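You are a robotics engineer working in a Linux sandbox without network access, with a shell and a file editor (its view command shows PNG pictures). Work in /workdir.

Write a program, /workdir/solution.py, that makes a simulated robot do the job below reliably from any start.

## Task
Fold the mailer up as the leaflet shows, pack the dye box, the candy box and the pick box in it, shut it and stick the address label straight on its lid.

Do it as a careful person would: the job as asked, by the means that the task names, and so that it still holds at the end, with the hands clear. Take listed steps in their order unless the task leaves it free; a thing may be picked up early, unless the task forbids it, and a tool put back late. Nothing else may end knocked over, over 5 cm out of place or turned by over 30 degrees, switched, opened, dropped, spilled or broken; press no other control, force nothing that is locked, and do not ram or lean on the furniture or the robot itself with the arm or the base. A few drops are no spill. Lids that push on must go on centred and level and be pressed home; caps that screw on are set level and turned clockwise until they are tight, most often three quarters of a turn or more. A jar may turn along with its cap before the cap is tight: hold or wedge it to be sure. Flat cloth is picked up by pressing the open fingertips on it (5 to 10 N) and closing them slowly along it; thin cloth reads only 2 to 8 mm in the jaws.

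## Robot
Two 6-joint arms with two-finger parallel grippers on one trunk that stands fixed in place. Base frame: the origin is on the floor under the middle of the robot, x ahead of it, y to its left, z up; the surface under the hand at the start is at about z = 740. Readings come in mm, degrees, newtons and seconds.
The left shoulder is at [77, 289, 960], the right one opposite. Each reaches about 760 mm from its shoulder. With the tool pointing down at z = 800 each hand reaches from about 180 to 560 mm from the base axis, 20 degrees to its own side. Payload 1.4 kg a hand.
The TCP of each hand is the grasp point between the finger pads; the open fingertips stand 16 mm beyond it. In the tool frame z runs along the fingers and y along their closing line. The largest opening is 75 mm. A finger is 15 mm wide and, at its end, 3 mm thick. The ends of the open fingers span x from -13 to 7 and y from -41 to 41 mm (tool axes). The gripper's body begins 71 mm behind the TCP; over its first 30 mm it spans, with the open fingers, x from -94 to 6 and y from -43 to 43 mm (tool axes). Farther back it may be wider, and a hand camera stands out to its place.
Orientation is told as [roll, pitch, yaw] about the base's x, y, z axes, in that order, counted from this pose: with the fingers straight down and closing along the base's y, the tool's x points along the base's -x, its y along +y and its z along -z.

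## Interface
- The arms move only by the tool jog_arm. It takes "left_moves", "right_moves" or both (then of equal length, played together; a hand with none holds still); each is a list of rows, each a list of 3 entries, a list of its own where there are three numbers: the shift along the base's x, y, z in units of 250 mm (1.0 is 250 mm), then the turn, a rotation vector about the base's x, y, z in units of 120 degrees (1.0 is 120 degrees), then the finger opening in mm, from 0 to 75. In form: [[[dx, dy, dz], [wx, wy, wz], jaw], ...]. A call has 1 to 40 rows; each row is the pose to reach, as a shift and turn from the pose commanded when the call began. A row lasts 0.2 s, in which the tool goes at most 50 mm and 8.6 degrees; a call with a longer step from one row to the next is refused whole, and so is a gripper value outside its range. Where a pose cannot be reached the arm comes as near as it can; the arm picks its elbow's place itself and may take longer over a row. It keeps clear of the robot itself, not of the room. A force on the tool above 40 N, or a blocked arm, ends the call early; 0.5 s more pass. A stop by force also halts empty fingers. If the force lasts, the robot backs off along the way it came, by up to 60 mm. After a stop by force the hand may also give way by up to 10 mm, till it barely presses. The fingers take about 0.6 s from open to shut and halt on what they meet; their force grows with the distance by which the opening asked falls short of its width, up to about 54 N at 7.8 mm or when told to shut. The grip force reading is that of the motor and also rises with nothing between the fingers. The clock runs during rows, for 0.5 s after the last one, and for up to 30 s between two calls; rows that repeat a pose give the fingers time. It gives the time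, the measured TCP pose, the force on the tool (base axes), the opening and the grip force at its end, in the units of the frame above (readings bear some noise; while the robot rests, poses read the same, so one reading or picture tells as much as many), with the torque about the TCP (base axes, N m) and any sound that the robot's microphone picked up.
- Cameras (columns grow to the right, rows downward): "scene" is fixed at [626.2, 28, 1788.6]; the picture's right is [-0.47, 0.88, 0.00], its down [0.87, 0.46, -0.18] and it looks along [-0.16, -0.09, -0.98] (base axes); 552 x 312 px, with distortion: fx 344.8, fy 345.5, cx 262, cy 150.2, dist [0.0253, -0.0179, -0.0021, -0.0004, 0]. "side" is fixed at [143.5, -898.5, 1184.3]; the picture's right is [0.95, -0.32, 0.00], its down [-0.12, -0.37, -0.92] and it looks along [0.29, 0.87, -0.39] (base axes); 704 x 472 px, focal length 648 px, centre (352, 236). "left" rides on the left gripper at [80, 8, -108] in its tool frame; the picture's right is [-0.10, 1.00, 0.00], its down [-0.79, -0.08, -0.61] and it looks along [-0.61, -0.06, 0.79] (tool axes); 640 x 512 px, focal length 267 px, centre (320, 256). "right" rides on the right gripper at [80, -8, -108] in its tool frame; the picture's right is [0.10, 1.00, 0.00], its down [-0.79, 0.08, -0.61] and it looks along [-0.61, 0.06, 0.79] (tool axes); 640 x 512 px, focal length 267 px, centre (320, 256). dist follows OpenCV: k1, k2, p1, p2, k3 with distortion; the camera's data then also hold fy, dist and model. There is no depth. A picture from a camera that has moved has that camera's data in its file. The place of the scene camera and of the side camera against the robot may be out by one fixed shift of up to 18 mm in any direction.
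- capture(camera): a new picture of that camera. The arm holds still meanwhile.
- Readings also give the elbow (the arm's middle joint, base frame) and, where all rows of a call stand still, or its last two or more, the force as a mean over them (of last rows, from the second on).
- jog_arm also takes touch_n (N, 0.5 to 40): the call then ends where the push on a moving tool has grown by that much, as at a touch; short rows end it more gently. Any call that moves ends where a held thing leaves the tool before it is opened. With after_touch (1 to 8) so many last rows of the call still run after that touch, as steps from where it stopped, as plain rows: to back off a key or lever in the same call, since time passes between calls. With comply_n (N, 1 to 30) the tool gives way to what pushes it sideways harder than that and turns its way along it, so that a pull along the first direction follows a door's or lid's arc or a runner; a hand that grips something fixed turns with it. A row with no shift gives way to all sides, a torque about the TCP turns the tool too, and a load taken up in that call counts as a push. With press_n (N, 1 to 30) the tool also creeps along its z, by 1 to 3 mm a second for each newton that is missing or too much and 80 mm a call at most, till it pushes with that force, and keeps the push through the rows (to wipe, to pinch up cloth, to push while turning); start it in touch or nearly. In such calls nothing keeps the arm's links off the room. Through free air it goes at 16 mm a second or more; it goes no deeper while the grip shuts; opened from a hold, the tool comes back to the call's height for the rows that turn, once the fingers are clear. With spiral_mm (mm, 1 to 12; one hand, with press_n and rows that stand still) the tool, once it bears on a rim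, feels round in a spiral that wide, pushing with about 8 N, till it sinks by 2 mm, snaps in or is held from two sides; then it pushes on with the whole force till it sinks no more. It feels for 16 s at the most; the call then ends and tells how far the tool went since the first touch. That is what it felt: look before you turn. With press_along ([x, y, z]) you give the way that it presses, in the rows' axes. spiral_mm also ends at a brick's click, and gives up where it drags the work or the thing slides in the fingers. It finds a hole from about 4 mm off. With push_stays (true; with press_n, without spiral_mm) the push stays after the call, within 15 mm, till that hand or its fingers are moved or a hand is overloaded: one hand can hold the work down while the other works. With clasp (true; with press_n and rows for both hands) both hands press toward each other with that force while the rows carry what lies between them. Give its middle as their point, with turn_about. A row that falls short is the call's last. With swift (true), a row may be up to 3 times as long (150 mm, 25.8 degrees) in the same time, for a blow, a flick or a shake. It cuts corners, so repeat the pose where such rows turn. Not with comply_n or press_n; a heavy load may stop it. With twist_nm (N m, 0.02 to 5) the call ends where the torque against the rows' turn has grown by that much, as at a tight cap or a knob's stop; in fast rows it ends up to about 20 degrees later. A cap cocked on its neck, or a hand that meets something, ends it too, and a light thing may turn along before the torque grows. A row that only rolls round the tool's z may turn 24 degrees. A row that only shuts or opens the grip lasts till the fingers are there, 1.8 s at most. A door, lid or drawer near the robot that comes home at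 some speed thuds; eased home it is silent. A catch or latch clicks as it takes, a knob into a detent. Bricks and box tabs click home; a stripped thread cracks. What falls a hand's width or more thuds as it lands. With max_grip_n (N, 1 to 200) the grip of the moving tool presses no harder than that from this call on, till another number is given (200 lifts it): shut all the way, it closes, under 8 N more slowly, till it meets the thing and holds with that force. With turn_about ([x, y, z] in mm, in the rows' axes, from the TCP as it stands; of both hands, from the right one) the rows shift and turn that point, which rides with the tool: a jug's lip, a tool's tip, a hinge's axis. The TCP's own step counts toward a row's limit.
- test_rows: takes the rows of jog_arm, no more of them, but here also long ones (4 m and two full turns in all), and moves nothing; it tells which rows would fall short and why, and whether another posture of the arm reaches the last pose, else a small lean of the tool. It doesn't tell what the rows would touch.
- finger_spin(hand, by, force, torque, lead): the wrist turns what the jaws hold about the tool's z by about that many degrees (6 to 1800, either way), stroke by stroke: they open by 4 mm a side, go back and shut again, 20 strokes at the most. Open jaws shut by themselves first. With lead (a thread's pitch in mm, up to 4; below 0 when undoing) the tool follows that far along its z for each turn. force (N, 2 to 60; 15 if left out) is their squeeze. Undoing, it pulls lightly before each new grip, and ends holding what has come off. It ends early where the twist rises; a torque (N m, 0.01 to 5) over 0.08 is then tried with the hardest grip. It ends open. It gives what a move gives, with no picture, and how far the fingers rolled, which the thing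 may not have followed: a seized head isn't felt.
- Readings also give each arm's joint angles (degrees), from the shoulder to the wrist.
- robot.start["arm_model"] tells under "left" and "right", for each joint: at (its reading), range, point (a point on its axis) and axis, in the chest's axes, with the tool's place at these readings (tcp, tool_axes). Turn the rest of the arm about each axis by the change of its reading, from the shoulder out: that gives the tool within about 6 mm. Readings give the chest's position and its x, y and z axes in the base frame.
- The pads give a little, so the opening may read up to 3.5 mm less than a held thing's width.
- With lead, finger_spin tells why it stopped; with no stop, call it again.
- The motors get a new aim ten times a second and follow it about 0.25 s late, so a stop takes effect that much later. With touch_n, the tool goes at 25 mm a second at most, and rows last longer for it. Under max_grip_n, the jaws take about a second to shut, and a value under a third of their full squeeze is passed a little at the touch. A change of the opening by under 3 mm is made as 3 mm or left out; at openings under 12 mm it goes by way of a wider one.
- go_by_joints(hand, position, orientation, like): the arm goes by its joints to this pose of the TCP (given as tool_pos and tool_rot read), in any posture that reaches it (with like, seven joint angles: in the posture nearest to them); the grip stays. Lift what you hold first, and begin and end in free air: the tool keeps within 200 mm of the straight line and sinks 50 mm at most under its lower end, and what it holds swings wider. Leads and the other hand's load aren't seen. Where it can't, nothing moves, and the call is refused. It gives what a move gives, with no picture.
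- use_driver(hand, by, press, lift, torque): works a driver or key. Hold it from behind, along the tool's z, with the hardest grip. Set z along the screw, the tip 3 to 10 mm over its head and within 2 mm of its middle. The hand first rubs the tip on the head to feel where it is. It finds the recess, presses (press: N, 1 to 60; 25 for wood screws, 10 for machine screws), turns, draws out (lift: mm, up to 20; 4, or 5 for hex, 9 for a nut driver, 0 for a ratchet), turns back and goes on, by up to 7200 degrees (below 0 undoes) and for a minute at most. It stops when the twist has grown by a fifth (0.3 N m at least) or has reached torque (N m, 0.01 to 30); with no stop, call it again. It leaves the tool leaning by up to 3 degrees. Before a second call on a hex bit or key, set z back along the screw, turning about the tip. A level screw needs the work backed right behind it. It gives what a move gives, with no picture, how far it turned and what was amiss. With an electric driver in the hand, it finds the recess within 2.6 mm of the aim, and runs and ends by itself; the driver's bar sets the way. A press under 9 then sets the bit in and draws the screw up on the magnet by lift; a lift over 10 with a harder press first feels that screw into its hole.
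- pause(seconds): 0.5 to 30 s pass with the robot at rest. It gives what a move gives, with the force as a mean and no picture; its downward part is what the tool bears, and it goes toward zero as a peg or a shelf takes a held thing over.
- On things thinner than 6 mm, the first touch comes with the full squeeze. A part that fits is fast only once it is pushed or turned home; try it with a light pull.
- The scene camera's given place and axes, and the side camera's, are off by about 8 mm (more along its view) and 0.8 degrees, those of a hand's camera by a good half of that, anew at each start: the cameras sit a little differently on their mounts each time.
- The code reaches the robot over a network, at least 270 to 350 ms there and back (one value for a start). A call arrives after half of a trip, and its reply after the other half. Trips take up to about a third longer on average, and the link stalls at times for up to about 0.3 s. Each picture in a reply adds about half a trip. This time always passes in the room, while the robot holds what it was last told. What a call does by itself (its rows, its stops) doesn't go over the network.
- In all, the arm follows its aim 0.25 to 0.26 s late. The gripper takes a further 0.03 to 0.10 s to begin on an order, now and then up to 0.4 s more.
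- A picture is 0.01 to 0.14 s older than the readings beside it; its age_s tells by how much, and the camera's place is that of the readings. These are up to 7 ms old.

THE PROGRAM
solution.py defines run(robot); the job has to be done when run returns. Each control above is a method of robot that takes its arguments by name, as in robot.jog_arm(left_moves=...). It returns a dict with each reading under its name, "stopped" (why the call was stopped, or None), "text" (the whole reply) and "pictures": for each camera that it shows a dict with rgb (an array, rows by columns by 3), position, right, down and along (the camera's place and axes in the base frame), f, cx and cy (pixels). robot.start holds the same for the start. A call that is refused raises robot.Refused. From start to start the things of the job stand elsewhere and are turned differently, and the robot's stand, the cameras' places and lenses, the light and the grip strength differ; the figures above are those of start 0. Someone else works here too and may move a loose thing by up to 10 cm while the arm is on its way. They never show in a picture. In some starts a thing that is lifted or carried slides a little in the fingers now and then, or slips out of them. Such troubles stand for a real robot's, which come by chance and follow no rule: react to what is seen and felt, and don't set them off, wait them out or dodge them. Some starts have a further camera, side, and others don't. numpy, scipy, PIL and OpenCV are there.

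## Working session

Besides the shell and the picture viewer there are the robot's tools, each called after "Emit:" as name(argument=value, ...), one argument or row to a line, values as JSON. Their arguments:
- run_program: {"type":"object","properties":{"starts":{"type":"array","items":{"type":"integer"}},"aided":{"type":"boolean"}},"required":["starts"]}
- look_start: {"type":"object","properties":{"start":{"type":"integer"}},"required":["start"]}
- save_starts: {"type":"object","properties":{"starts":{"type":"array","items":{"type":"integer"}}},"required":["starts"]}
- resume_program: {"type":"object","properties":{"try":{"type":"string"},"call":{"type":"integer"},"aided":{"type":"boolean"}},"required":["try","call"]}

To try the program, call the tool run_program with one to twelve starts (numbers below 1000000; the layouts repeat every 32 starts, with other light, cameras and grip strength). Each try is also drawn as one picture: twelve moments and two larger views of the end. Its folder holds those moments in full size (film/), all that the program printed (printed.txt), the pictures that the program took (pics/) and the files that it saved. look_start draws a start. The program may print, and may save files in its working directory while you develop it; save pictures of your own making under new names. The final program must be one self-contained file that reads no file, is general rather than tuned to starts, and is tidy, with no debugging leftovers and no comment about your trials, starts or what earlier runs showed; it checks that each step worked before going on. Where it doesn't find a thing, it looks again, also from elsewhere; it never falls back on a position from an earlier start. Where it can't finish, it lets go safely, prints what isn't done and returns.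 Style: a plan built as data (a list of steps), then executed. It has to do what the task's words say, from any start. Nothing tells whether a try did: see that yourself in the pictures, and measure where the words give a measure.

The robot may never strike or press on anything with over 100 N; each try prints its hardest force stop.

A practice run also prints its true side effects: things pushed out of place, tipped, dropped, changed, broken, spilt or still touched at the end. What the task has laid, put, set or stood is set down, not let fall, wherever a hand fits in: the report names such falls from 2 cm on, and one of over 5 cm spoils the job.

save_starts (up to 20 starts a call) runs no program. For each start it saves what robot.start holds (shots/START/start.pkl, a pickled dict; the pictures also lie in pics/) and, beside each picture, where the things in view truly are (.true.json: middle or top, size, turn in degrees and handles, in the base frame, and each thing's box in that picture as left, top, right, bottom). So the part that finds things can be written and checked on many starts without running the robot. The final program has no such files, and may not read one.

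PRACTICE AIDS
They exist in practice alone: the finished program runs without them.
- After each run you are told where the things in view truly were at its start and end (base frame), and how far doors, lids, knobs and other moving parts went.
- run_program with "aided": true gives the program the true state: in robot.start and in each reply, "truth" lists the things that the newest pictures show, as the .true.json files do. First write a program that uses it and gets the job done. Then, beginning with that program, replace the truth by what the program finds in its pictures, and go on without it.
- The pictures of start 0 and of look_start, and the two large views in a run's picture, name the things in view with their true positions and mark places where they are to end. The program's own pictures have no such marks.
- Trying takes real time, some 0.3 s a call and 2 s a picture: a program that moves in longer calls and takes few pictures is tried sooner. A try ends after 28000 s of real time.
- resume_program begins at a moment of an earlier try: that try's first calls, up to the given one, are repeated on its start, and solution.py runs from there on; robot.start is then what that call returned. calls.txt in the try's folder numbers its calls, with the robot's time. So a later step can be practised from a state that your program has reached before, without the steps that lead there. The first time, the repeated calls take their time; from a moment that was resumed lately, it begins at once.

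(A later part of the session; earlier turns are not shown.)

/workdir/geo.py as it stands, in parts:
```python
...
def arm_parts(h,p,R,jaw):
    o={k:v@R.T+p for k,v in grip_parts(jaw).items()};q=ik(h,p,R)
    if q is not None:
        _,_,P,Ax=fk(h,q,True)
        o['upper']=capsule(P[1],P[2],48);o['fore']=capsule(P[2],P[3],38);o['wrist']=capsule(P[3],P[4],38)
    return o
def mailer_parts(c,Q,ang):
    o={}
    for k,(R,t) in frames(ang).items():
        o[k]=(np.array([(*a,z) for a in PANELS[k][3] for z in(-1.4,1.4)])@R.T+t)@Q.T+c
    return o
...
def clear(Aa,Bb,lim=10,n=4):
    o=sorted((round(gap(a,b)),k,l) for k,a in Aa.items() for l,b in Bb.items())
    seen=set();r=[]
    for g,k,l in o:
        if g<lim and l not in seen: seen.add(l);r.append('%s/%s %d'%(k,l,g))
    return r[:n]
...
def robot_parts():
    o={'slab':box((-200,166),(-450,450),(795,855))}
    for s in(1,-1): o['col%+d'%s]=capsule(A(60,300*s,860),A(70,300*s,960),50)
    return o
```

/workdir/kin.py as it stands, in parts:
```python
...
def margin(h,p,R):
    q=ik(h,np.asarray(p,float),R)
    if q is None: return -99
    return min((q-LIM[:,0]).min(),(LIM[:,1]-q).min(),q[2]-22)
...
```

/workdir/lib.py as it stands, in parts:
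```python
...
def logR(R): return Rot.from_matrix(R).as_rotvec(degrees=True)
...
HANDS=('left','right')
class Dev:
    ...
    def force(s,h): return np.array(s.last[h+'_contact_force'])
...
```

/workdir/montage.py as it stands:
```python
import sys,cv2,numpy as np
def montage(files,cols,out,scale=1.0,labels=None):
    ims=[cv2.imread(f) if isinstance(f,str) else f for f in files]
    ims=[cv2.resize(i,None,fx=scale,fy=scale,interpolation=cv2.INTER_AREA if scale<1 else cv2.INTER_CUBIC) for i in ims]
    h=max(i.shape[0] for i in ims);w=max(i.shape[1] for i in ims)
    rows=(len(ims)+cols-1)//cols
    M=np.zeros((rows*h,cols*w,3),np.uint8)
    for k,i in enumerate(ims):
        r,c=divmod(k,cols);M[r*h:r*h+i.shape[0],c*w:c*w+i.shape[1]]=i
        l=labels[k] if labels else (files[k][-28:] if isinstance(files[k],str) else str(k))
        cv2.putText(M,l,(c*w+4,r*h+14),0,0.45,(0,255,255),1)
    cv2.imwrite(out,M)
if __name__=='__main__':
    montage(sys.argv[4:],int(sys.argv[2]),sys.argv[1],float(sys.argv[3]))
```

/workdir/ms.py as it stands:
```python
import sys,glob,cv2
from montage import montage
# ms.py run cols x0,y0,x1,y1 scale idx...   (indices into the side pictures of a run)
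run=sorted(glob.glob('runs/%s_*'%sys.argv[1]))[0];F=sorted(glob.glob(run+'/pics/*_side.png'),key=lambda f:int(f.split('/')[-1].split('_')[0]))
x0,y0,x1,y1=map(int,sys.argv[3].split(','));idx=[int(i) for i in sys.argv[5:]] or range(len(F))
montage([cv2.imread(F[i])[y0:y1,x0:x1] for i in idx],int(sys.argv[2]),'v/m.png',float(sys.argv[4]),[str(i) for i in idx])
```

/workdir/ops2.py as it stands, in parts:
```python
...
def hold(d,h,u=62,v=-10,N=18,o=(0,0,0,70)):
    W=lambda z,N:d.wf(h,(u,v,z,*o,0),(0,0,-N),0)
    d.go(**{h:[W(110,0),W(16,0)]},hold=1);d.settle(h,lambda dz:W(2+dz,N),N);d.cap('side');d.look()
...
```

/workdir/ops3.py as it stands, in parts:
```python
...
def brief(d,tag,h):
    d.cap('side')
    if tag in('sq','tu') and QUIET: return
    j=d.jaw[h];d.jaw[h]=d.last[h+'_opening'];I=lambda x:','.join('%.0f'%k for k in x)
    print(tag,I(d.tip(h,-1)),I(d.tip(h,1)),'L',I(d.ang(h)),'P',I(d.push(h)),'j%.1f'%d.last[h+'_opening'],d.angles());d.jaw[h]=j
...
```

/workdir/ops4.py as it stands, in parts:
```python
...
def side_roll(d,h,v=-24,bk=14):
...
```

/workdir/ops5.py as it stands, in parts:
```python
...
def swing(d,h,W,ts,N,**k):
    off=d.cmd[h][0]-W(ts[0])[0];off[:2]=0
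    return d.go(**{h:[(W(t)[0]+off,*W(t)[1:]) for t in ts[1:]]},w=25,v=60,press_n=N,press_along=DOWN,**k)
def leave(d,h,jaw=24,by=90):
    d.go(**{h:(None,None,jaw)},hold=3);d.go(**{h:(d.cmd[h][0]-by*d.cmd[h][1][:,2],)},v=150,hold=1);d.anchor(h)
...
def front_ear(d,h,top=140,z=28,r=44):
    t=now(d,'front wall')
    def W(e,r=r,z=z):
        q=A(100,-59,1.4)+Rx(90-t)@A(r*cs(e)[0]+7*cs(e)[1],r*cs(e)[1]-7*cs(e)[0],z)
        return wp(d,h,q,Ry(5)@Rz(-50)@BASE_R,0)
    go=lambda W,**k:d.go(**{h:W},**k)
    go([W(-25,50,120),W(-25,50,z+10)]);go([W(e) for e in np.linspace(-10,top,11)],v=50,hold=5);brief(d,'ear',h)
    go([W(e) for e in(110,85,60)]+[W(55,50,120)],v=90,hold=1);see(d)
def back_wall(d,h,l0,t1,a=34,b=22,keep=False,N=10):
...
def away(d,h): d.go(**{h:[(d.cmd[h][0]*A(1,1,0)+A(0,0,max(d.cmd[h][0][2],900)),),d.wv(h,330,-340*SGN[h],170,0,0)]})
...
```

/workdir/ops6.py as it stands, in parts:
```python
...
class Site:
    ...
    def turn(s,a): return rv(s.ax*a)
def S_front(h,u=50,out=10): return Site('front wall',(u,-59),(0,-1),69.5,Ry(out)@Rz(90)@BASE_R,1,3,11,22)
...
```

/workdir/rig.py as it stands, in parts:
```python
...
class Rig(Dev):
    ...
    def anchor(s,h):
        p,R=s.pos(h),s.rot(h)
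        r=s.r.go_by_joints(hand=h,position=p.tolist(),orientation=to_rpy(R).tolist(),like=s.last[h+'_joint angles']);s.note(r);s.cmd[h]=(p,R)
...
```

View /workdir/v/m.png

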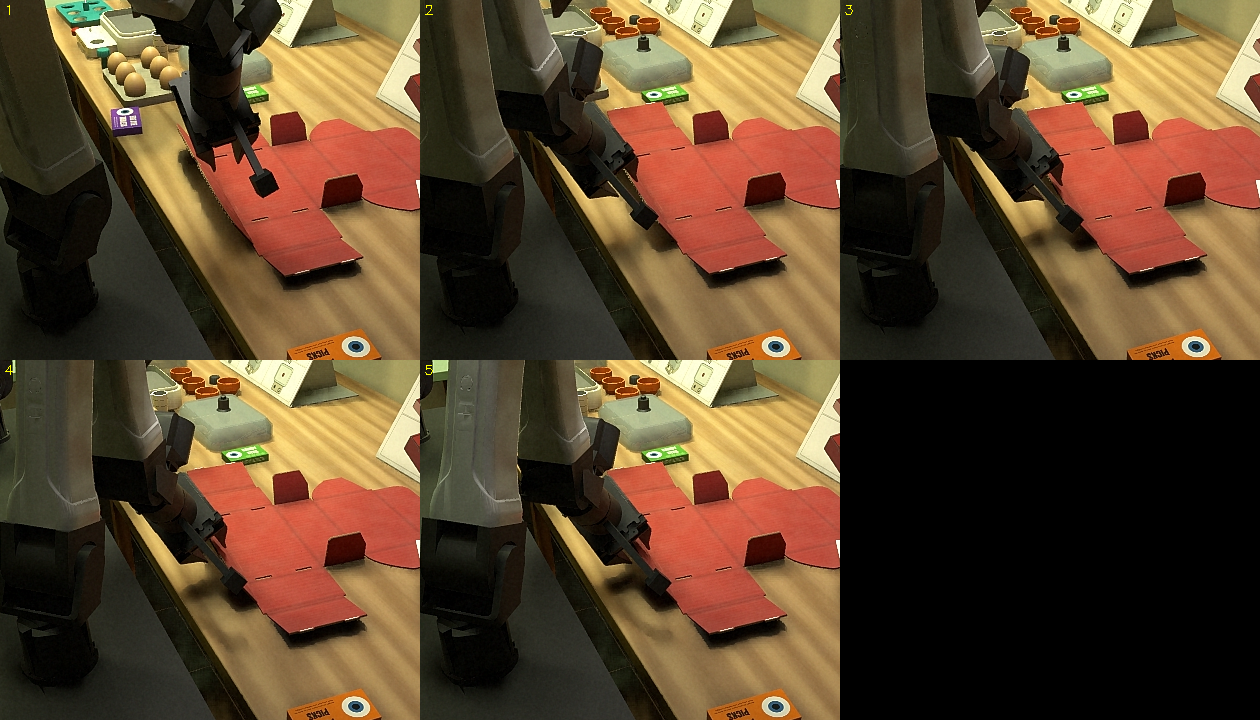

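```bash
cd /workdir; cat > cl.py <<'EOF'
from geo import *
from ops6 import Rx,Ry,BASE_R,cs,MIR,S_front,S_ear,S_side
def CL(tip,R,j,ang,c=(370,0),yaw=-90,f=0,h='right',lim=14,n=3,skip=(),ign=()):
    tip=A(*tip);p=tip-R@A(0,-f*j/2,16)
    if h=='left': p,R=MIR@p,MIR@R@np.diag([1,-1.,1])
    Q=Rz(yaw);c0=A(*c,740);p=c0+Q@p;R=Q@R
    G={k:v for k,v in arm_parts(h,p,R,j).items() if not k.startswith(ign) or not ign};M={k:v for k,v in mailer_parts(c0+A(0,0,1.4),Q,ang).items() if k not in skip}
    low=min((v[:,2].min()-740,k) for k,v in G.items() if k[0]!='f' or k[1]!='0')
    return 'm%d low %s%.0f %s %s'%(margin(h,p,R),low[1],low[0],clear(G,M,lim,n),clear({k:v for k,v in G.items() if k!='upper'},robot_parts(),25,1) or '')
EOF
cat > v/t1.py <<'EOF'
import sys; sys.path.insert(0,'/workdir')
from cl import *
for u,o in((30,38),(55,35),(70,35),(85,35),(70,30)):
  S=S_front('right',u,o);print(u,o)
  for t,out in((57,65),(57,0),(125,0),(146,0)):
    R=S.turn(t-90)@S.R;tip=S.at+A(0,0,1.4)+S.turn(t)@S.n*26-out*R[:,2]
    print('  ',t,out,CL(tip,R,30 if t<60 else 3,dict(front=min(t,141),bearR=80,bearL=80,innerR=17,innerL=17),ign=('f0','f1','f2'),lim=25))
EOF
python v/t1.py
```

```text
30 38
   57 65 m8 low cam80 [] ['body/slab 17']
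   57 0 m18 low cam37 ['body/front 7', 'body/fearR 23'] ['body/slab 22']
   125 0 m38 low cam36 ['f3+1/front 0', 'body/fearR 23'] 
   146 0 m1 low body8 ['f3+1/front 0', 'body/base 5', 'cam/innerR 10'] 
55 35
   57 65 m6 low f3+185 [] ['body/slab 17']
   57 0 m15 low f3+141 ['body/front 9', 'body/fearR 11'] ['body/slab 22']
   125 0 m34 low body41 ['f3+1/front 2', 'f3+1/fearR 7'] 
   146 0 m-2 low body10 ['f3+1/front 2', 'body/bearR 4', 'body/base 7'] 
70 35
   57 65 m4 low f3+185 [] ['body/slab 17']
   57 0 m12 low f3+141 ['body/fearR 12', 'f3+1/front 14'] ['body/slab 22']
   125 0 m32 low body41 ['f3+1/fearR 5', 'f3+1/front 7', 'cam/innerR 24'] 
   146 0 m-3 low body10 ['body/bearR -3', 'cam/innerR 3', 'f3+1/fearR 5'] 
85 35
   57 65 m2 low f3+185 [] ['body/slab 17']
   57 0 m10 low f3+141 ['body/fearR 14', 'f3+1/front 16'] ['body/slab 22']
   125 0 m31 low body41 ['f3+1/fearR 6', 'f3+1/front 16', 'cam/innerR 19'] 
   146 0 m-3 low body10 ['body/bearR -10', 'cam/innerR -2', 'f3+1/fearR 6'] 
70 30
   57 65 m8 low f3+191 [] ['body/slab 17']
   57 0 m15 low f3+143 ['f3+1/fearR 14', 'f3+1/front 14'] ['body/slab 23']
   125 0 m28 low body44 ['f3+1/front 7', 'f3+1/fearR 8'] 
   146 0 m-8 low body12 ['body/bearR -2', 'f3+1/front 7', 'f3+1/fearR 8'] 
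```

```bash
cd /workdir; cat > solution.py <<'EOF'
import sys; sys.path.insert(0,'/workdir')
from ops6 import *
def run(robot):
    d=Rig(robot);see(d);d.anchor('right');d.anchor('left');h='right';S=S_front(h,30,38);r=26
    t0=now(d,S.key);go=lambda W,**k:d.go(**{h:W},**k)
    def W(t,j=0,out=0,dz=0):
        R=S.turn(t-90)@S.R;return wp(d,h,S.at+A(0,0,1.4+dz)+S.turn(t)@S.n*r-out*R[:,2],R,j)
    go(W(80,30,110));brief(d,'a',h)
    for k in np.linspace(0,1,6)[1:]: go(W(80+(t0-80)*k,30,110-45*k));brief(d,'k',h);print(d.last['right_joint angles'])
    go(W(t0,30,0),v=80,hold=1);brief(d,'e',h);go(W(t0),hold=4,max_grip_n=200);brief(d,'f',h)
EOF
```

```text
(no output)
```

Emit:
resume_program(
  try="068_start28",
  call=239,
  aided=true,
)

```text
start 28: the program ran to its end; ended at 451 s after 20 calls; force stops 0; side effects: pk box front is still touched; picture: runs/070_start28/film.png
truly, at the start (base frame, mm): mailer middle [398.0, -48.0, 741.0], turned -91.0 degrees; dye box middle [297.0, 176.0, 748.0], turned -103.0 degrees; mailer inside top [402.0, -48.0, 743.0], turned -91.0 degrees; candy box middle [419.0, 259.0, 748.0], turned -114.0 degrees; pick box middle [312.0, -389.0, 748.0], turned 175.0 degrees; address label middle [557.0, -285.0, 815.0], turned -121.0 degrees; mailer left front ear middle [308.0, 79.0, 741.0], turned to -0.0 degrees (shut 90.0, open 0.0); mailer right front ear middle [303.0, -173.0, 741.0], turned to -0.0 degrees (shut 90.0, open 0.0); mailer right outer wall middle [396.0, -187.0, 741.0], turned to -0.0 degrees (shut 90.0, open 0.0); mailer right wall top middle [395.0, -225.0, 741.0], turned to 0.0 degrees (shut 90.0, open 0.0); mailer left wall top middle [401.0, 128.0, 741.0], turned to 0.0 degrees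 (shut 90.0, open 0.0); mailer left outer wall middle [400.0, 90.0, 741.0], turned to -0.0 degrees (shut 90.0, open 0.0); mailer right inner wall middle [395.0, -263.0, 741.0], turned to 0.0 degrees (shut 90.0, open 0.0); mailer left inner wall middle [402.0, 166.0, 741.0], turned to 0.0 degrees (shut 90.0, open 0.0); mailer right back ear middle [489.0, -176.0, 741.0], turned to 0.0 degrees (shut 90.0, open 0.0); mailer front wall middle [304.0, -47.0, 741.0], turned to 0.0 degrees (shut 90.0, open 0.0)
truly, at the end (base frame, mm): mailer middle [399.0, -21.0, 742.0], turned -95.0 degrees; dye box middle [272.0, 265.0, 748.0], turned -103.0 degrees; mailer inside top [403.0, -22.0, 743.0], turned -95.0 degrees; candy box middle [512.0, 267.0, 748.0], turned -1.0 degrees; pick box middle [312.0, -389.0, 748.0], turned 175.0 degrees; address label middle [557.0, -285.0, 815.0], turned -121.0 degrees; mailer front wall middle [321.0, -14.0, 771.0], turned to 57.0 degrees (shut 90.0, open 0.0); mailer right front ear middle [310.0, -140.0, 771.0], turned to 0.2 degrees (shut 90.0, open 0.0); mailer right outer wall middle [386.0, -159.0, 743.0], turned to -0.0 degrees (shut 90.0, open 0.0); mailer right wall top middle [383.0, -197.0, 743.0], turned to 0.2 degrees (shut 90.0, open 0.0); fresh egg middle [318.0, 356.0, 772.0], turned -90.0 degrees; fresh egg middle [390.0, 356.0, 772.0], turned -90.0 degrees; mailer left front ear middle [333.0, 112.0, 770.0], turned to 0.2 degrees (shut 90.0, open 0.0); fresh egg middle [318.0, 418.0, 772.0], turned -90.0 degrees; mailer right back ear middle [482.0, -134.0, 768.0], turned to 79.6 degrees (shut 90.0, open 0.0); mailer back wall middle [493.0, -30.0, 742.0], turned to -0.0 degrees (shut 90.0, open 0.0)
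truly, parts that move: mailer left front ear turns from 90 (shut) to 0 (open) degrees: -0 at the start, -0 to 0.2 on the way, 0.2 at the end; mailer right front ear turns from 90 (shut) to 0 (open) degrees: -0 at the start, -0 to 0.2 on the way, 0.2 at the end; mailer right outer wall turns from 90 (shut) to 0 (open) degrees: -0 at the start, -0 to -0 on the way, -0 at the end; mailer right wall top turns from 90 (shut) to 0 (open) degrees: 0 at the start, 0 to 0.2 on the way, 0.2 at the end; mailer left wall top turns from 90 (shut) to 0 (open) degrees: 0 at the start, 0 to 0 on the way, 0 at the end; mailer left outer wall turns from 90 (shut) to 0 (open) degrees: -0 at the start, -0 to -0 on the way, -0 at the end; mailer right inner wall turns from 90 (shut) to 0 (open) degrees: 0 at the start, 0 to 16.7 on the way, 16.7 at the end; mailer left inner wall turns from 90 (shut) to 0 (open) degrees: 0 at the start, 0 to 0 on the way, 0 at the end
  >  t=433 M[399.0, -23.0] -96.0 t0 FW=57 RIW=17
a 106,-96,106 106,-66,110 L 36,10 P -7,3,-3 j30.2 M[399 -23 742] y-96.0 t0 FW=57 RIW=17
k 96,-107,98 95,-78,105 L 38,12 P -11,10,-15 j30.2 M[399 -23 742] y-96.0 t0 FW=57 RIW=17
[32.2, -8.8, 0.0, 149.1, 5.7, 67.2, -51.8]
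k 90,-113,87 89,-84,96 L 39,16 P -12,11,-16 j30.2 M[399 -23 742] y-96.0 t0 FW=57 RIW=17
[36.3, -9.3, 0.0, 154.2, -3.1, 71.8, -50.2]
k 85,-117,76 84,-89,87 L 39,21 P -15,14,-20 j30.2 M[399 -23 742] y-96.0 t0 FW=57 RIW=17
[41.0, -8.1, 0.0, 158.8, -12.4, 77.4, -48.7]
k 80,-120,64 79,-93,78 L 40,25 P -14,15,-17 j30.2 M[399 -23 742] y-96.0 t0 FW=57 RIW=17
[45.1, -4.8, 0.0, 162.4, -22.2, 82.7, -47.9]
k 75,-120,53 74,-94,69 L 41,30 P -10,12,-10 j30.2 M[399 -23 742] y-96.0 t0 FW=56 RIW=17
[49.0, 0.5, 0.0, 165.4, -33.2, 88.0, -47.6]
e 32,-87,13 32,-62,29 L 42,32 P 0,0,2 j30.2 M[399 -23 742] y-96.0 t0 FW=56 RBE=80
f 31,-73,23 31,-72,24 L 43,33 P 0,-0,-0 j2.0 M[399 -21 742] y-95.0 t0 FW=57 RBE=80
```

```bash
cd /workdir; cat > solution.py <<'EOF'
import sys; sys.path.insert(0,'/workdir')
from ops6 import *
def run(robot):
    d=Rig(robot);d.anchor('right');d.anchor('left');g=np.random.default_rng(0);O=[]
    for k in range(45):
        W={}
        for h in HANDS:
            while True:
                if k%3==0:
                    R=rv([g.uniform(-35,35),g.uniform(-35,35),0])@Rz(g.uniform(-30,80)*SGN[h])@R0;p=A(g.uniform(300,480),-SGN[h]*g.uniform(190,300),g.uniform(900,950))
                else:
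                    s=1 if k%3==1 else .25;R=rv(g.normal(0,4,3)*s)@d.cmd[h][1];p=d.cmd[h][0]+g.normal(0,10,3)*s
                if margin(h,p,R)>5 and p[2]>885: break
            W[h]=(p,R)
        was=dict(d.cmd);r=d.go(**W,hold=1)
        for h in HANDS:
            a=(d.cmd[h][0]*.9+was[h][0]*.1,rv(.9*logR(d.cmd[h][1]@was[h][1].T))@was[h][1])
            O.append((h,k,ik(h,*was[h]),ik(h,*a),ik(h,*d.cmd[h]),ik(h,d.pos(h),d.rot(h)),d.pos(h)+16*d.rot(h)[:,2]-d.cmd[h][0]-16*d.cmd[h][1][:,2],d.force(h)))
    pickle.dump(O,open('fr.pkl','wb'))
EOF
```

```text
(no output)
```

Emit:
run_program(
  starts=[28,5],
  aided=true,
)

```text
start 28: the program ran to its end; ended at 78 s after 47 calls; force stops 0; side effects: none; picture: runs/071_start28/film.png
truly, at the start (base frame, mm): mailer middle [398.0, -48.0, 741.0], turned -91.0 degrees; dye box middle [297.0, 176.0, 748.0], turned -103.0 degrees; mailer inside top [402.0, -48.0, 743.0], turned -91.0 degrees; candy box middle [419.0, 259.0, 748.0], turned -114.0 degrees; pick box middle [312.0, -389.0, 748.0], turned 175.0 degrees; address label middle [557.0, -285.0, 815.0], turned -121.0 degrees; mailer left front ear middle [308.0, 79.0, 741.0], turned to -0.0 degrees (shut 90.0, open 0.0); mailer right front ear middle [303.0, -173.0, 741.0], turned to -0.0 degrees (shut 90.0, open 0.0); mailer right outer wall middle [396.0, -187.0, 741.0], turned to -0.0 degrees (shut 90.0, open 0.0); mailer right wall top middle [395.0, -225.0, 741.0], turned to 0.0 degrees (shut 90.0, open 0.0); mailer left wall top middle [401.0, 128.0, 741.0], turned to 0.0 degrees (shut 90.0, open 0.0); mailer left outer wall middle [400.0, 90.0, 741.0], turned to -0.0 degrees (shut 90.0, open 0.0); mailer right inner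 wall middle [395.0, -263.0, 741.0], turned to 0.0 degrees (shut 90.0, open 0.0); mailer left inner wall middle [402.0, 166.0, 741.0], turned to 0.0 degrees (shut 90.0, open 0.0); mailer right back ear middle [489.0, -176.0, 741.0], turned to 0.0 degrees (shut 90.0, open 0.0); mailer front wall middle [304.0, -47.0, 741.0], turned to 0.0 degrees (shut 90.0, open 0.0)
truly, at the end (base frame, mm): mailer middle [398.0, -48.0, 741.0], turned -91.0 degrees; dye box middle [297.0, 176.0, 748.0], turned -103.0 degrees; mailer inside top [402.0, -48.0, 743.0], turned -91.0 degrees; candy box middle [419.0, 259.0, 748.0], turned -114.0 degrees; pick box middle [312.0, -389.0, 748.0], turned 175.0 degrees; address label middle [557.0, -285.0, 815.0], turned -121.0 degrees; mailer right inner wall middle [395.0, -263.0, 741.0], turned to 0.0 degrees (shut 90.0, open 0.0); mailer right wall top middle [395.0, -225.0, 741.0], turned to 0.0 degrees (shut 90.0, open 0.0); fresh egg middle [390.0, 356.0, 772.0], turned -90.0 degrees; mailer right outer wall middle [396.0, -187.0, 741.0], turned to -0.0 degrees (shut 90.0, open 0.0); fresh egg middle [318.0, 356.0, 772.0], turned -90.0 degrees; mailer right front ear middle [303.0, -173.0, 741.0], turned to -0.0 degrees (shut 90.0, open 0.0); fresh egg middle [390.0, 418.0, 772.0], turned -90.0 degrees; fresh egg middle [318.0, 418.0, 772.0], turned -90.0 degrees; mailer right back ear middle [489.0, -176.0, 741.0], turned to 0.0 degrees (shut 90.0, open 0.0); pulp tray middle [354.0, 418.0, 749.0], turned -90.0 degrees
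truly, parts that move: mailer left front ear turns from 90 (shut) to 0 (open) degrees: -0 at the start, -0 to -0 on the way, -0 at the end; mailer right front ear turns from 90 (shut) to 0 (open) degrees: -0 at the start, -0 to -0 on the way, -0 at the end; mailer right outer wall turns from 90 (shut) to 0 (open) degrees: -0 at the start, -0 to -0 on the way, -0 at the end; mailer right wall top turns from 90 (shut) to 0 (open) degrees: 0 at the start, 0 to 0 on the way, 0 at the end; mailer left wall top turns from 90 (shut) to 0 (open) degrees: 0 at the start, 0 to 0 on the way, 0 at the end; mailer left outer wall turns from 90 (shut) to 0 (open) degrees: -0 at the start, -0 to -0 on the way, -0 at the end; mailer right inner wall turns from 90 (shut) to 0 (open) degrees: 0 at the start, 0 to 0 on the way, 0 at the end; mailer left inner wall turns from 90 (shut) to 0 (open) degrees: 0 at the start, 0 to 0 on the way, 0 at the end

start 5: the program ran to its end; ended at 79 s after 47 calls; force stops 0; side effects: none; picture: runs/071_start5/film.png
truly, at the start (base frame, mm): mailer middle [392.0, -123.0, 741.0], turned -113.0 degrees; dye box middle [354.0, 125.0, 748.0], turned 36.0 degrees; mailer inside top [395.0, -124.0, 743.0], turned -113.0 degrees; candy box middle [649.0, 111.0, 748.0], turned -82.0 degrees; pick box middle [461.0, -430.0, 748.0], turned 54.0 degrees; address label middle [598.0, -422.0, 815.0], turned -88.0 degrees; mailer left front ear middle [357.0, 30.0, 741.0], turned to -0.0 degrees (shut 90.0, open 0.0); mailer front wall middle [306.0, -86.0, 741.0], turned to 0.0 degrees (shut 90.0, open 0.0); mailer right wall top middle [322.0, -285.0, 741.0], turned to 0.0 degrees (shut 90.0, open 0.0); mailer right inner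 wall middle [307.0, -320.0, 741.0], turned to 0.0 degrees (shut 90.0, open 0.0); mailer right outer wall middle [337.0, -250.0, 741.0], turned to -0.0 degrees (shut 90.0, open 0.0); mailer right front ear middle [257.0, -202.0, 741.0], turned to -0.0 degrees (shut 90.0, open 0.0); mailer left outer wall middle [447.0, 5.0, 741.0], turned to -0.0 degrees (shut 90.0, open 0.0); mailer left wall top middle [462.0, 40.0, 741.0], turned to 0.0 degrees (shut 90.0, open 0.0); mailer right back ear middle [427.0, -275.0, 741.0], turned to 0.0 degrees (shut 90.0, open 0.0); mailer left inner wall middle [477.0, 75.0, 741.0], turned to 0.0 degrees (shut 90.0, open 0.0)
truly, at the end (base frame, mm): mailer middle [392.0, -123.0, 741.0], turned -113.0 degrees; dye box middle [354.0, 125.0, 748.0], turned 36.0 degrees; mailer inside top [395.0, -124.0, 743.0], turned -113.0 degrees; candy box middle [649.0, 111.0, 748.0], turned -82.0 degrees; pick box middle [461.0, -430.0, 748.0], turned 54.0 degrees; address label middle [598.0, -422.0, 815.0], turned -88.0 degrees; fresh egg middle [390.0, 307.0, 772.0], turned -90.0 degrees; mailer right outer wall middle [337.0, -250.0, 741.0], turned to -0.0 degrees (shut 90.0, open 0.0); mailer right wall top middle [322.0, -285.0, 741.0], turned to 0.0 degrees (shut 90.0, open 0.0); fresh egg middle [318.0, 307.0, 772.0], turned -90.0 degrees; fresh egg middle [390.0, 369.0, 772.0], turned -90.0 degrees; mailer right back ear middle [427.0, -275.0, 741.0], turned to 0.0 degrees (shut 90.0, open 0.0); mailer right inner wall middle [307.0, -320.0, 741.0], turned to 0.0 degrees (shut 90.0, open 0.0); fresh egg middle [318.0, 369.0, 772.0], turned -90.0 degrees; mailer right front ear middle [257.0, -202.0, 741.0], turned to -0.0 degrees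 (shut 90.0, open 0.0); pulp tray middle [354.0, 369.0, 749.0], turned -90.0 degrees
truly, parts that move: mailer left front ear turns from 90 (shut) to 0 (open) degrees: -0 at the start, -0 to -0 on the way, -0 at the end; mailer front wall turns from 90 (shut) to 0 (open) degrees: 0 at the start, 0 to 0 on the way, 0 at the end; mailer right wall top turns from 90 (shut) to 0 (open) degrees: 0 at the start, 0 to 0 on the way, 0 at the end; mailer right inner wall turns from 90 (shut) to 0 (open) degrees: 0 at the start, 0 to 0 on the way, 0 at the end; mailer right outer wall turns from 90 (shut) to 0 (open) degrees: -0 at the start, -0 to -0 on the way, -0 at the end; mailer right front ear turns from 90 (shut) to 0 (open) degrees: -0 at the start, -0 to -0 on the way, -0 at the end; mailer left outer wall turns from 90 (shut) to 0 (open) degrees: -0 at the start, -0 to -0 on the way, -0 at the end; mailer left wall top turns from 90 (shut) to 0 (open) degrees: 0 at the start, 0 to 0 on the way, 0 at the end
```

```bash
cd /workdir; cat > v/t2.py <<'EOF'
import sys,glob; sys.path.insert(0,'/workdir')
from kin import *
np.set_printoptions(precision=2)
for f in sorted(glob.glob('runs/07*/fr.pkl')):
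  O=pickle.load(open(f,'rb'))
  for h in HANDS:
    D=[o for o in O if o[0]==h];E=np.array([o[5]-o[4] for o in D]);S=np.array([np.sign(o[4]-o[3]) for o in D]);big=np.array([abs(o[4]-o[2])>3 for o in D])
    print(f,h,'tip err rms',np.sqrt((np.array([o[6] for o in D])**2).mean(0)))
    for i in range(6):
        m=big[:,i];X=np.c_[S[m,i],np.ones(m.sum())];c=np.linalg.lstsq(X,E[m,i],rcond=None)[0];print('   j',i,m.sum(),c,'res %.2f'%(E[m,i]-X@c).std(),end=';')
    print()
EOF
python v/t2.py
```

```text
runs/071_start28/fr.pkl left tip err rms [1.67 1.85 1.41]
   j 0 20 [-0.08 -0.05] res 0.20;   j 1 20 [-0.17  0.01] res 0.18;   j 2 23 [-0.12  0.  ] res 0.18;   j 3 23 [-0.52  0.02] res 0.18;   j 4 21 [-0.75 -0.02] res 0.20;   j 5 22 [-0.51  0.05] res 0.20;
runs/071_start28/fr.pkl right tip err rms [2.14 1.6  1.07]
   j 0 16 [-0.06  0.01] res 0.15;   j 1 23 [-0.19 -0.02] res 0.26;   j 2 24 [-0.19  0.04] res 0.23;   j 3 26 [-0.61  0.06] res 0.31;   j 4 21 [-0.71 -0.03] res 0.25;   j 5 22 [-0.78  0.  ] res 0.19;
runs/071_start5/fr.pkl left tip err rms [1.78 1.81 1.19]
   j 0 20 [-0.02  0.02] res 0.12;   j 1 20 [-0.18  0.04] res 0.16;   j 2 23 [-0.19  0.01] res 0.14;   j 3 23 [-0.55 -0.02] res 0.21;   j 4 21 [-0.8  -0.04] res 0.18;   j 5 23 [-0.69 -0.  ] res 0.17;
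runs/071_start5/fr.pkl right tip err rms [1.86 1.25 0.94]
   j 0 16 [-0.05  0.03] res 0.11;   j 1 23 [-0.23 -0.04] res 0.15;   j 2 24 [-0.21  0.08] res 0.15;   j 3 26 [-0.57  0.  ] res 0.24;   j 4 21 [-0.6  -0.01] res 0.17;   j 5 22 [-0.65 -0.03] res 0.13;
```

```bash
cd /workdir; cat >> ops6.py <<'EOF'
def over(d,h,S,r,top=0,N=12,to=None,at=None):
    t0=now(d,S.key);go=lambda W,**k:d.go(**{h:W},**k)
    def W(t,j=0,out=0,dz=0):
        R=S.turn(t-90)@S.R;return wp(d,h,S.at+A(0,0,1.4+dz)+S.turn(t)@S.n*r-out*R[:,2],R,j)
    def carry(to,t):
        d.c,d.Q=A(*to[:2],741),Rz(to[2]);go([W(t,dz=4),W(t,dz=1)],v=80,w=20,hold=1)
    t1=min(t0+6,max(t0,80));z=A(0,0,50)
    p=W(t1,40,55);go([(p[0]+z,*p[1:]),p],hold=1);go(W(t1,40),v=80,hold=1);go(W(t0),hold=4,max_grip_n=200)
    if d.last[h+'_opening']<1: print('missed');return
    if at: go(W(t0,dz=4));carry(at,t0)
    if top:
        swing(d,h,W,np.linspace(t0,top,9),N,hold=6);brief(d,'top',h);t0=.64*(top-20)
        swing(d,h,W,np.linspace(top,t0,6),N*.6)
    if to:
        d.go(**{h:(d.cmd[h][0]+A(0,0,12),)},v=50,hold=1);d.anchor(h);carry(to,t0)
    leave(d,h);see(d)
EOF
cat > solution.py <<'EOF'
import sys; sys.path.insert(0,'/workdir')
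from ops6 import *
def run(robot):
    d=Rig(robot);see(d);d.anchor('right');d.anchor('left');h='right'
    over(d,h,S_front(h,52,35),28,147,14,at=(355,-20,-98),to=(345,-20,-90));away(d,h)
    hold(d,'left',25,10,o=(0,15,0,70));front_ear(d,'right');away(d,'right');d.up('left',110);see(d)
    back_wall(d,'left',-20,76);back_wall(d,'left',-10,87,keep=True,N=14);see(d)
EOF
```

```text
(no output)
```

Emit:
resume_program(
  try="068_start28",
  call=239,
  aided=true,
)

```text
start 28: the program ran to its end; ended at 527 s after 54 calls; force stops 2, the hardest at 51 N; side effects: pk box left front ear is still touched; pk box left back ear is still touched; picture: runs/072_start28/film.png
truly, at the start (base frame, mm): mailer middle [398.0, -48.0, 741.0], turned -91.0 degrees; dye box middle [297.0, 176.0, 748.0], turned -103.0 degrees; mailer inside top [402.0, -48.0, 743.0], turned -91.0 degrees; candy box middle [419.0, 259.0, 748.0], turned -114.0 degrees; pick box middle [312.0, -389.0, 748.0], turned 175.0 degrees; address label middle [557.0, -285.0, 815.0], turned -121.0 degrees; mailer left front ear middle [308.0, 79.0, 741.0], turned to -0.0 degrees (shut 90.0, open 0.0); mailer right front ear middle [303.0, -173.0, 741.0], turned to -0.0 degrees (shut 90.0, open 0.0); mailer right outer wall middle [396.0, -187.0, 741.0], turned to -0.0 degrees (shut 90.0, open 0.0); mailer right wall top middle [395.0, -225.0, 741.0], turned to 0.0 degrees (shut 90.0, open 0.0); mailer left wall top middle [401.0, 128.0, 741.0], turned to 0.0 degrees (shut 90.0, open 0.0); mailer left outer wall middle [400.0, 90.0, 741.0], turned to -0.0 degrees (shut 90.0, open 0.0); mailer right inner wall middle [395.0, -263.0, 741.0], turned to 0.0 degrees (shut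 90.0, open 0.0); mailer left inner wall middle [402.0, 166.0, 741.0], turned to 0.0 degrees (shut 90.0, open 0.0); mailer right back ear middle [489.0, -176.0, 741.0], turned to 0.0 degrees (shut 90.0, open 0.0); mailer front wall middle [304.0, -47.0, 741.0], turned to 0.0 degrees (shut 90.0, open 0.0)
truly, at the end (base frame, mm): mailer middle [311.0, -16.0, 743.0], turned -95.0 degrees; dye box middle [269.0, 265.0, 748.0], turned -106.0 degrees; mailer inside top [315.0, -16.0, 744.0], turned -95.0 degrees; candy box middle [512.0, 267.0, 748.0], turned -1.0 degrees; pick box middle [312.0, -389.0, 748.0], turned 175.0 degrees; address label middle [557.0, -285.0, 815.0], turned -121.0 degrees; mailer left back ear middle [380.0, 78.0, 787.0], turned to 90.0 degrees (shut 90.0, open 0.0); mailer left outer wall middle [324.0, 122.0, 743.0], turned to 0.6 degrees (shut 90.0, open 0.0); mailer left lid wing middle [462.0, 89.0, 842.0], turned to 1.2 degrees (shut 90.0, open 0.0); mailer left wall top middle [327.0, 160.0, 743.0], turned to -0.2 degrees (shut 90.0, open 0.0); mailer back wall middle [392.0, -23.0, 771.0], turned to 48.7 degrees (shut 90.0, open 0.0); mailer left inner wall middle [330.0, 196.0, 754.0], turned to 16.7 degrees (shut 90.0, open 0.0); mailer left front ear middle [240.0, 118.0, 765.0], turned to -3.8 degrees (shut 90.0, open 0.0); mailer lid middle [451.0, -29.0, 842.0], turned to 0.1 degrees (shut 90.0, open 0.0); mailer front wall middle [229.0, -8.0, 767.0], turned to 49.6 degrees (shut 90.0, open 0.0); mailer right back ear middle [362.0, -126.0, 786.0], turned to 78.3 degrees (shut 90.0, open 0.0)
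truly, parts that move: mailer left front ear turns from 90 (shut) to 0 (open) degrees: -0 at the start, -6.1 to -0 on the way, -3.8 at the end; mailer right front ear turns from 90 (shut) to 0 (open) degrees: -0 at the start, -20.9 to 132.2 on the way, 71.5 at the end; mailer right outer wall turns from 90 (shut) to 0 (open) degrees: -0 at the start, -0 to 0.3 on the way, 0 at the end; mailer right wall top turns from 90 (shut) to 0 (open) degrees: 0 at the start, 0 to 0.2 on the way, -0 at the end; mailer left wall top turns from 90 (shut) to 0 (open) degrees: 0 at the start, -0.4 to 0 on the way, -0.2 at the end; mailer left outer wall turns from 90 (shut) to 0 (open) degrees: -0 at the start, -0 to 1.8 on the way, 0.6 at the end; mailer right inner wall turns from 90 (shut) to 0 (open) degrees: 0 at the start, 0 to 16.7 on the way, 16.6 at the end; mailer left inner wall turns from 90 (shut) to 0 (open) degrees: 0 at the start, 0 to 16.7 on the way, 16.7 at the end
  >  t=433 M[399.0, -23.0] -96.0 t0 FW=57 RIW=17
top 41,-32,13 41,-31,11 L 56,-58 P 2,-4,-4 j2.3 M[369  -4 742] y-96.0 t0 FW=145 RBE=79 RFE=-21 RIW=17
  >  t=465 M[355.0, -17.0] -92.0 t0 FW=80 RBE=78 RFE=-8 RIW=17
ear 71,-31,37 71,-31,37 L 5,0 P -2,-0,-5 j0.0 M[354 -17 741] y-92.0 t0 FW=71 LBE=79 LFE=-6 RBE=78 RFE=132
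  >  t=489 M[354.0, -17.0] -92.0 t0 FW=71 LBE=79 LFE=-6 LIW=17 RBE=78 RFE=72 RIW=17
  >  t=494 M[355.0, -16.0] -92.0 t0 FW=71 LBE=79 LFE=-6 LIW=17 RBE=78 RFE=72 RIW=17
   clamp left 11
pinch 102,95,24 104,95,23 L 13,-16 P -0,-1,-1 j2.0 M[357 -17 743] y-93.0 t1 FW=71 LBE=76 LFE=-6 LIW=17 LLWw=1 RIW=17
   ! stopped in row 19 (left hand): the force on the tool passed its limit at 43 N (the reading []
up 92,63,46 94,63,46 L 2,52 P -0,0,0 j2.0 M[326 -17 742] y-93.0 t0 BW=35 FW=58 LBE=89 LFE=-5 LIW=17 LLWw=1 RBE=78
  >  t=514 M[325.0, -14.0] -93.0 t13 BW=12 FW=63 LBE=81 LFE=-5 LIW=17 RBE=78 RFE=72 RIW=17
pinch 104,88,32 106,88,31 L 9,-10 P -1,-0,-3 j2.0 M[320 -10 754] y-95.0 t12 BW=12 FW=63 LBE=81 LFE=-5 LIW=17 LLWw=1 LOW=2 RIW=17
   ! stopped in row 16 (left hand): the force on the tool passed its limit at 51 N (the reading []
up 91,50,53 93,50,53 L 3,54 P -0,0,0 j2.0 M[311 -16 743] y-95.0 t1 BW=49 FW=50 LBE=90 LFE=-4 LIW=17 LLWw=1 RBE=78
  >  t=526 M[311.0, -16.0] -95.0 t1 BW=49 FW=50 LBE=90 LFE=-4 LIW=17 RBE=78 RFE=72 RIW=17
```

```bash
cd /workdir; grep -n "46[3-9]\.[0-9] s" runs/072_start28/calls.txt | head; cat >> ops6.py <<'EOF'
def front_ear(d,h,top=140,z=28,r=44,dbg=False):
    t=now(d,'front wall')
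    def W(e,r=r,z=z):
        q=A(100,-59,1.4)+Rx(90-t)@A(r*cs(e)[0]+7*cs(e)[1],r*cs(e)[1]-7*cs(e)[0],z)
        return wp(d,h,q,Ry(5)@Rz(-50)@BASE_R,0)
    go=lambda W,**k:d.go(**{h:W},**k)
    go([W(-25,50,120),W(-25,50,z+10)]);brief(d,'down',h)
    for e in np.linspace(-10,top,11): go(W(e),v=50);brief(d,'e%d'%e,h)
    for e in(110,85,60):go(W(e),v=90);brief(d,'e%d'%e,h)
    go(W(55,50,120),v=90,hold=1);see(d)
EOF
cat > solution.py <<'EOF'
import sys; sys.path.insert(0,'/workdir')
from ops6 import *
def run(robot):
    d=Rig(robot);see(d);d.anchor('right');d.anchor('left');h='right';away(d,h)
    hold(d,'left',25,10,o=(0,15,0,70));front_ear(d,'right');away(d,'right');d.up('left',110);see(d)
EOF
```

```text
256:256 463.6 s jog_arm
257:257 464.6 s go_by_joints
258:258 465.0 s capture
259:259 465.4 s capture
260:260 469.4 s jog_arm
```

Emit:
resume_program(
  try="072_start28",
  call=259,
  aided=true,
)

```text
start 28: the program ran to its end; ended at 516 s after 46 calls; force stops 0; side effects: none; picture: runs/073_start28/film.png
truly, at the start (base frame, mm): mailer middle [398.0, -48.0, 741.0], turned -91.0 degrees; dye box middle [297.0, 176.0, 748.0], turned -103.0 degrees; mailer inside top [402.0, -48.0, 743.0], turned -91.0 degrees; candy box middle [419.0, 259.0, 748.0], turned -114.0 degrees; pick box middle [312.0, -389.0, 748.0], turned 175.0 degrees; address label middle [557.0, -285.0, 815.0], turned -121.0 degrees; mailer left front ear middle [308.0, 79.0, 741.0], turned to -0.0 degrees (shut 90.0, open 0.0); mailer right front ear middle [303.0, -173.0, 741.0], turned to -0.0 degrees (shut 90.0, open 0.0); mailer right outer wall middle [396.0, -187.0, 741.0], turned to -0.0 degrees (shut 90.0, open 0.0); mailer right wall top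 middle [395.0, -225.0, 741.0], turned to 0.0 degrees (shut 90.0, open 0.0); mailer left wall top middle [401.0, 128.0, 741.0], turned to 0.0 degrees (shut 90.0, open 0.0); mailer left outer wall middle [400.0, 90.0, 741.0], turned to -0.0 degrees (shut 90.0, open 0.0); mailer right inner wall middle [395.0, -263.0, 741.0], turned to 0.0 degrees (shut 90.0, open 0.0); mailer left inner wall middle [402.0, 166.0, 741.0], turned to 0.0 degrees (shut 90.0, open 0.0); mailer right back ear middle [489.0, -176.0, 741.0], turned to 0.0 degrees (shut 90.0, open 0.0); mailer front wall middle [304.0, -47.0, 741.0], turned to 0.0 degrees (shut 90.0, open 0.0)
truly, at the end (base frame, mm): mailer middle [355.0, -17.0, 742.0], turned -92.0 degrees; dye box middle [272.0, 265.0, 748.0], turned -103.0 degrees; mailer inside top [359.0, -17.0, 743.0], turned -92.0 degrees; candy box middle [512.0, 267.0, 748.0], turned -1.0 degrees; pick box middle [312.0, -389.0, 748.0], turned 175.0 degrees; address label middle [557.0, -285.0, 815.0], turned -121.0 degrees; mailer front wall middle [284.0, -14.0, 774.0], turned to 71.3 degrees (shut 90.0, open 0.0); mailer left back ear middle [451.0, 86.0, 767.0], turned to 78.6 degrees (shut 90.0, open 0.0); mailer left front ear middle [286.0, 112.0, 772.0], turned to -6.1 degrees (shut 90.0, open 0.0); mailer left outer wall middle [359.0, 122.0, 742.0], turned to 0.2 degrees (shut 90.0, open 0.0); mailer back wall middle [449.0, -20.0, 741.0], turned to -0.0 degrees (shut 90.0, open 0.0); mailer left wall top middle [360.0, 160.0, 742.0], turned to -0.4 degrees (shut 90.0, open 0.0); mailer right front ear middle [305.0, -124.0, 781.0], turned to 69.3 degrees (shut 90.0, open 0.0); mailer right back ear middle [444.0, -125.0, 767.0], turned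 to 78.3 degrees (shut 90.0, open 0.0); mailer left inner wall middle [362.0, 197.0, 752.0], turned to 16.7 degrees (shut 90.0, open 0.0); mailer right inner wall middle [348.0, -230.0, 751.0], turned to 16.6 degrees (shut 90.0, open 0.0)
truly, parts that move: mailer left front ear turns from 90 (shut) to 0 (open) degrees: -0 at the start, -6.1 to -0 on the way, -6.1 at the end; mailer right front ear turns from 90 (shut) to 0 (open) degrees: -0 at the start, -20.9 to 131.4 on the way, 69.3 at the end; mailer right outer wall turns from 90 (shut) to 0 (open) degrees: -0 at the start, -0 to 0.3 on the way, 0 at the end; mailer right wall top turns from 90 (shut) to 0 (open) degrees: 0 at the start, 0 to 0.2 on the way, -0 at the end; mailer left wall top turns from 90 (shut) to 0 (open) degrees: 0 at the start, -0.4 to 0 on the way, -0.4 at the end; mailer left outer wall turns from 90 (shut) to 0 (open) degrees: -0 at the start, -0 to 0.4 on the way, 0.2 at the end; mailer right inner wall turns from 90 (shut) to 0 (open) degrees: 0 at the start, 0 to 16.7 on the way, 16.6 at the end; mailer left inner wall turns from 90 (shut) to 0 (open) degrees: 0 at the start, 0 to 16.7 on the way, 16.7 at the end
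  >  t=465 M[355.0, -17.0] -92.0 t0 FW=80 RBE=78 RFE=-8 RIW=17
down 146,-99,35 146,-99,35 L 4,-1 P -5,2,-10 j0.0 M[355 -17 741] y-92.0 t0 FW=79 LBE=79 LFE=-6 RFE=-8 RIW=17
e-10 145,-85,26 145,-85,26 L 4,-1 P -3,2,-4 j0.0 M[355 -17 741] y-92.0 t0 FW=79 LBE=79 LFE=-6 RFE=-2 RIW=17
e5 146,-69,29 146,-69,29 L 4,-0 P -2,1,-2 j0.0 M[355 -17 741] y-92.0 t0 FW=83 LBE=79 LFE=-6 RFE=11 RIW=17
e20 146,-58,30 146,-58,30 L 4,-0 P -2,1,-1 j0.0 M[355 -17 741] y-92.0 t0 FW=86 LBE=79 LFE=-6 RFE=18 RIW=17
e35 143,-48,32 143,-48,32 L 4,-0 P -2,1,-2 j0.0 M[355 -17 741] y-92.0 t0 FW=86 LBE=79 LFE=-6 RFE=29 RIW=17
e50 138,-39,34 138,-39,34 L 4,-0 P -3,1,-4 j0.0 M[355 -17 741] y-92.0 t0 FW=88 LBE=79 LFE=-6 RBE=78 RFE=38 RIW=17
e65 128,-30,35 128,-30,35 L 4,-0 P -2,0,-1 j0.0 M[355 -17 741] y-92.0 t0 FW=88 LBE=79 LFE=-6 RBE=78 RFE=54 RIW=17
e80 118,-25,36 118,-25,36 L 4,-0 P -1,0,-0 j0.0 M[355 -17 741] y-92.0 t0 FW=88 LBE=79 LFE=-6 RBE=78 RFE=71 RIW=17
e95 107,-23,36 107,-23,36 L 4,-0 P -2,1,-1 j0.0 M[355 -17 741] y-92.0 t0 FW=87 LBE=79 LFE=-6 RBE=78 RFE=88 RIW=17
e110 96,-24,37 96,-24,37 L 4,-0 P -3,1,-4 j0.0 M[355 -17 741] y-92.0 t0 FW=86 LBE=79 LFE=-6 RBE=78 RFE=104 RIW=17
e125 85,-27,36 85,-27,36 L 4,-0 P -3,1,-4 j0.0 M[355 -17 741] y-92.0 t0 FW=82 LBE=79 LFE=-6 RBE=78 RFE=120 RIW=17
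e140 73,-31,36 73,-31,36 L 5,0 P -2,-0,-4 j0.0 M[354 -17 741] y-92.0 t0 FW=71 LBE=79 LFE=-6 RBE=78 RFE=131
e110 91,-19,36 91,-19,36 L 4,0 P 1,-1,4 j0.0 M[354 -17 741] y-92.0 t0 FW=71 LBE=79 LFE=-6 RBE=78 RFE=107 RIW=17
e85 112,-22,34 112,-22,34 L 4,-0 P 1,1,5 j0.0 M[354 -17 741] y-92.0 t0 FW=71 LBE=79 LFE=-6 RBE=78 RFE=84 RIW=17
e60 128,-31,34 128,-31,34 L 4,-1 P 0,1,3 j0.0 M[354 -17 741] y-92.0 t0 FW=71 LBE=79 LFE=-6 RBE=78 RFE=69 RIW=17
  >  t=509 M[354.0, -17.0] -92.0 t0 FW=71 LBE=79 LFE=-6 LIW=17 RBE=78 RFE=69 RIW=17
  >  t=515 M[355.0, -17.0] -92.0 t0 FW=71 LBE=79 LFE=-6 LIW=17 RBE=78 RFE=69 RIW=17
```

```bash
cd /workdir; python ms.py 073 4 170,100,500,400 1 2 4 6 8 10 12 13 14
```

```text
(no output)
```

View /workdir/v/m.png

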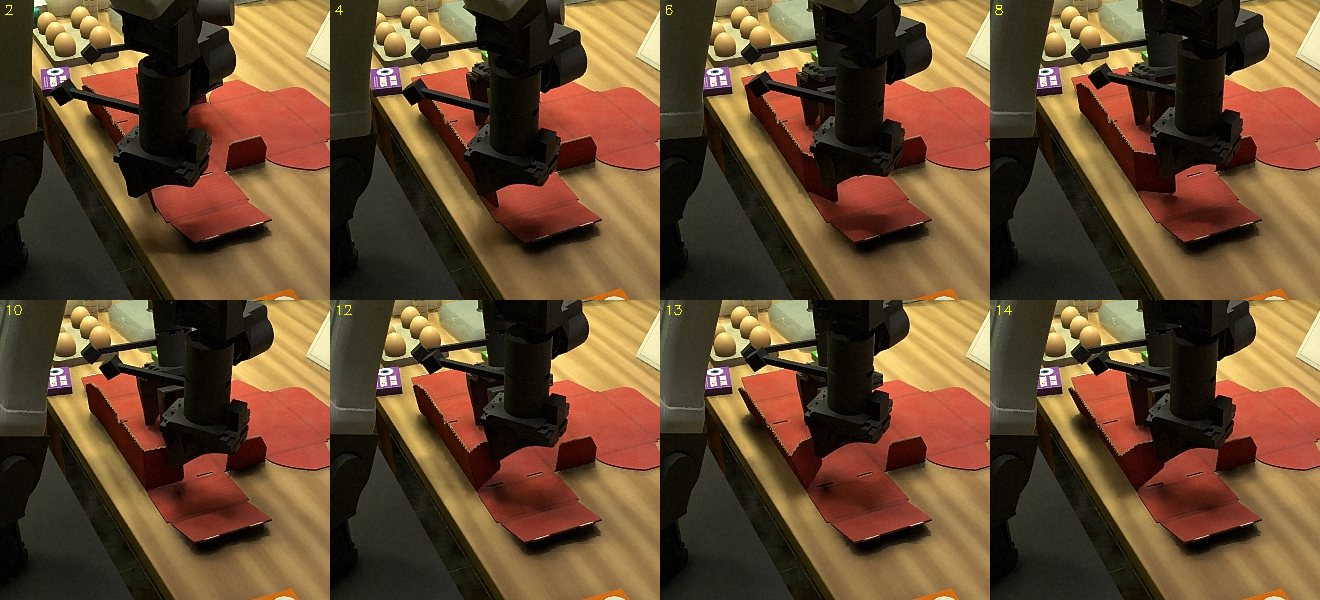

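```bash
cd /workdir; cat >> ops6.py <<'EOF'
def front_ear(d,h,top=148,r=44):
    def W(e,r=r,z=None):
        z=np.interp(e,[90,150],[28,9]) if z is None else z
        q=A(100,-59,1.4)+Rx(6)@A(r*cs(e)[0]+7*cs(e)[1],r*cs(e)[1]-7*cs(e)[0],z)
        return wp(d,h,q,Ry(5)@Rz(-50)@BASE_R,0)
    go=lambda W,**k:d.go(**{h:W},**k)
    go([W(-30,50,120),W(-30,50,38)]);go([W(e) for e in np.linspace(-10,top,11)],v=50,hold=5);brief(d,'ear',h)
    go([W(e,z=9) for e in(120,95,70)]+[W(60,50,20),W(55,50,120)],v=90,hold=1);see(d)
def front_up(d,h):
    W=lambda v,z:wp(d,h,(80,v,z),Rx(12)@Rz(90)@BASE_R,0)
    d.go(**{h:[W(-100,120),W(-100,45)]});d.go(**{h:W(-62,48)},v=50,hold=3);brief(d,'push',h);d.go(**{h:[W(-95,48),W(-95,120)]});see(d)
def back_wall(d,h,a=17,b=40,l0=-20,l1=40,end=88,N=16):
    e0=now(d,h+' back ear')
    def W(t,j=0,out=0):
        e=e0+(90-e0)*min(1,t/40);lean=np.interp(t,[0,45,90],[l0,l0+47,l1])
        R=Rx(t)@Ry(90-e)@Rx(lean-t)@BASE_R;c=A(0,59,1.4)+Rx(t)@A(100+b*cs(e)[0],a,b*cs(e)[1])
        return wp(d,h,c+(8-out)*R[:,2],R,j)
    go=lambda W,**k:d.go(**{h:W},**k)
    go([W(0,30,90),W(0,30,40)]);go(W(0,30),v=80,hold=1);go(W(0),hold=4,max_grip_n=200);brief(d,'pinch',h)
    swing(d,h,W,np.linspace(0,30,4),5);brief(d,'up',h)
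    swing(d,h,W,np.linspace(30,60,4),N);brief(d,'up',h)
    swing(d,h,W,np.linspace(60,end,4),N,hold=8,push_stays=True);brief(d,'up',h)
EOF
cat > solution.py <<'EOF'
import sys; sys.path.insert(0,'/workdir')
from ops6 import *
def run(robot):
    d=Rig(robot);see(d);d.anchor('right');d.anchor('left');h='right';away(d,h)
    hold(d,'left',25,10,o=(0,15,0,70));front_ear(d,'right');front_up(d,h);away(d,'right');d.up('left',110);see(d)
    back_wall(d,'left',l0=-14);see(d)
    side_roll(d,'right')
EOF
```

```text
(no output)
```

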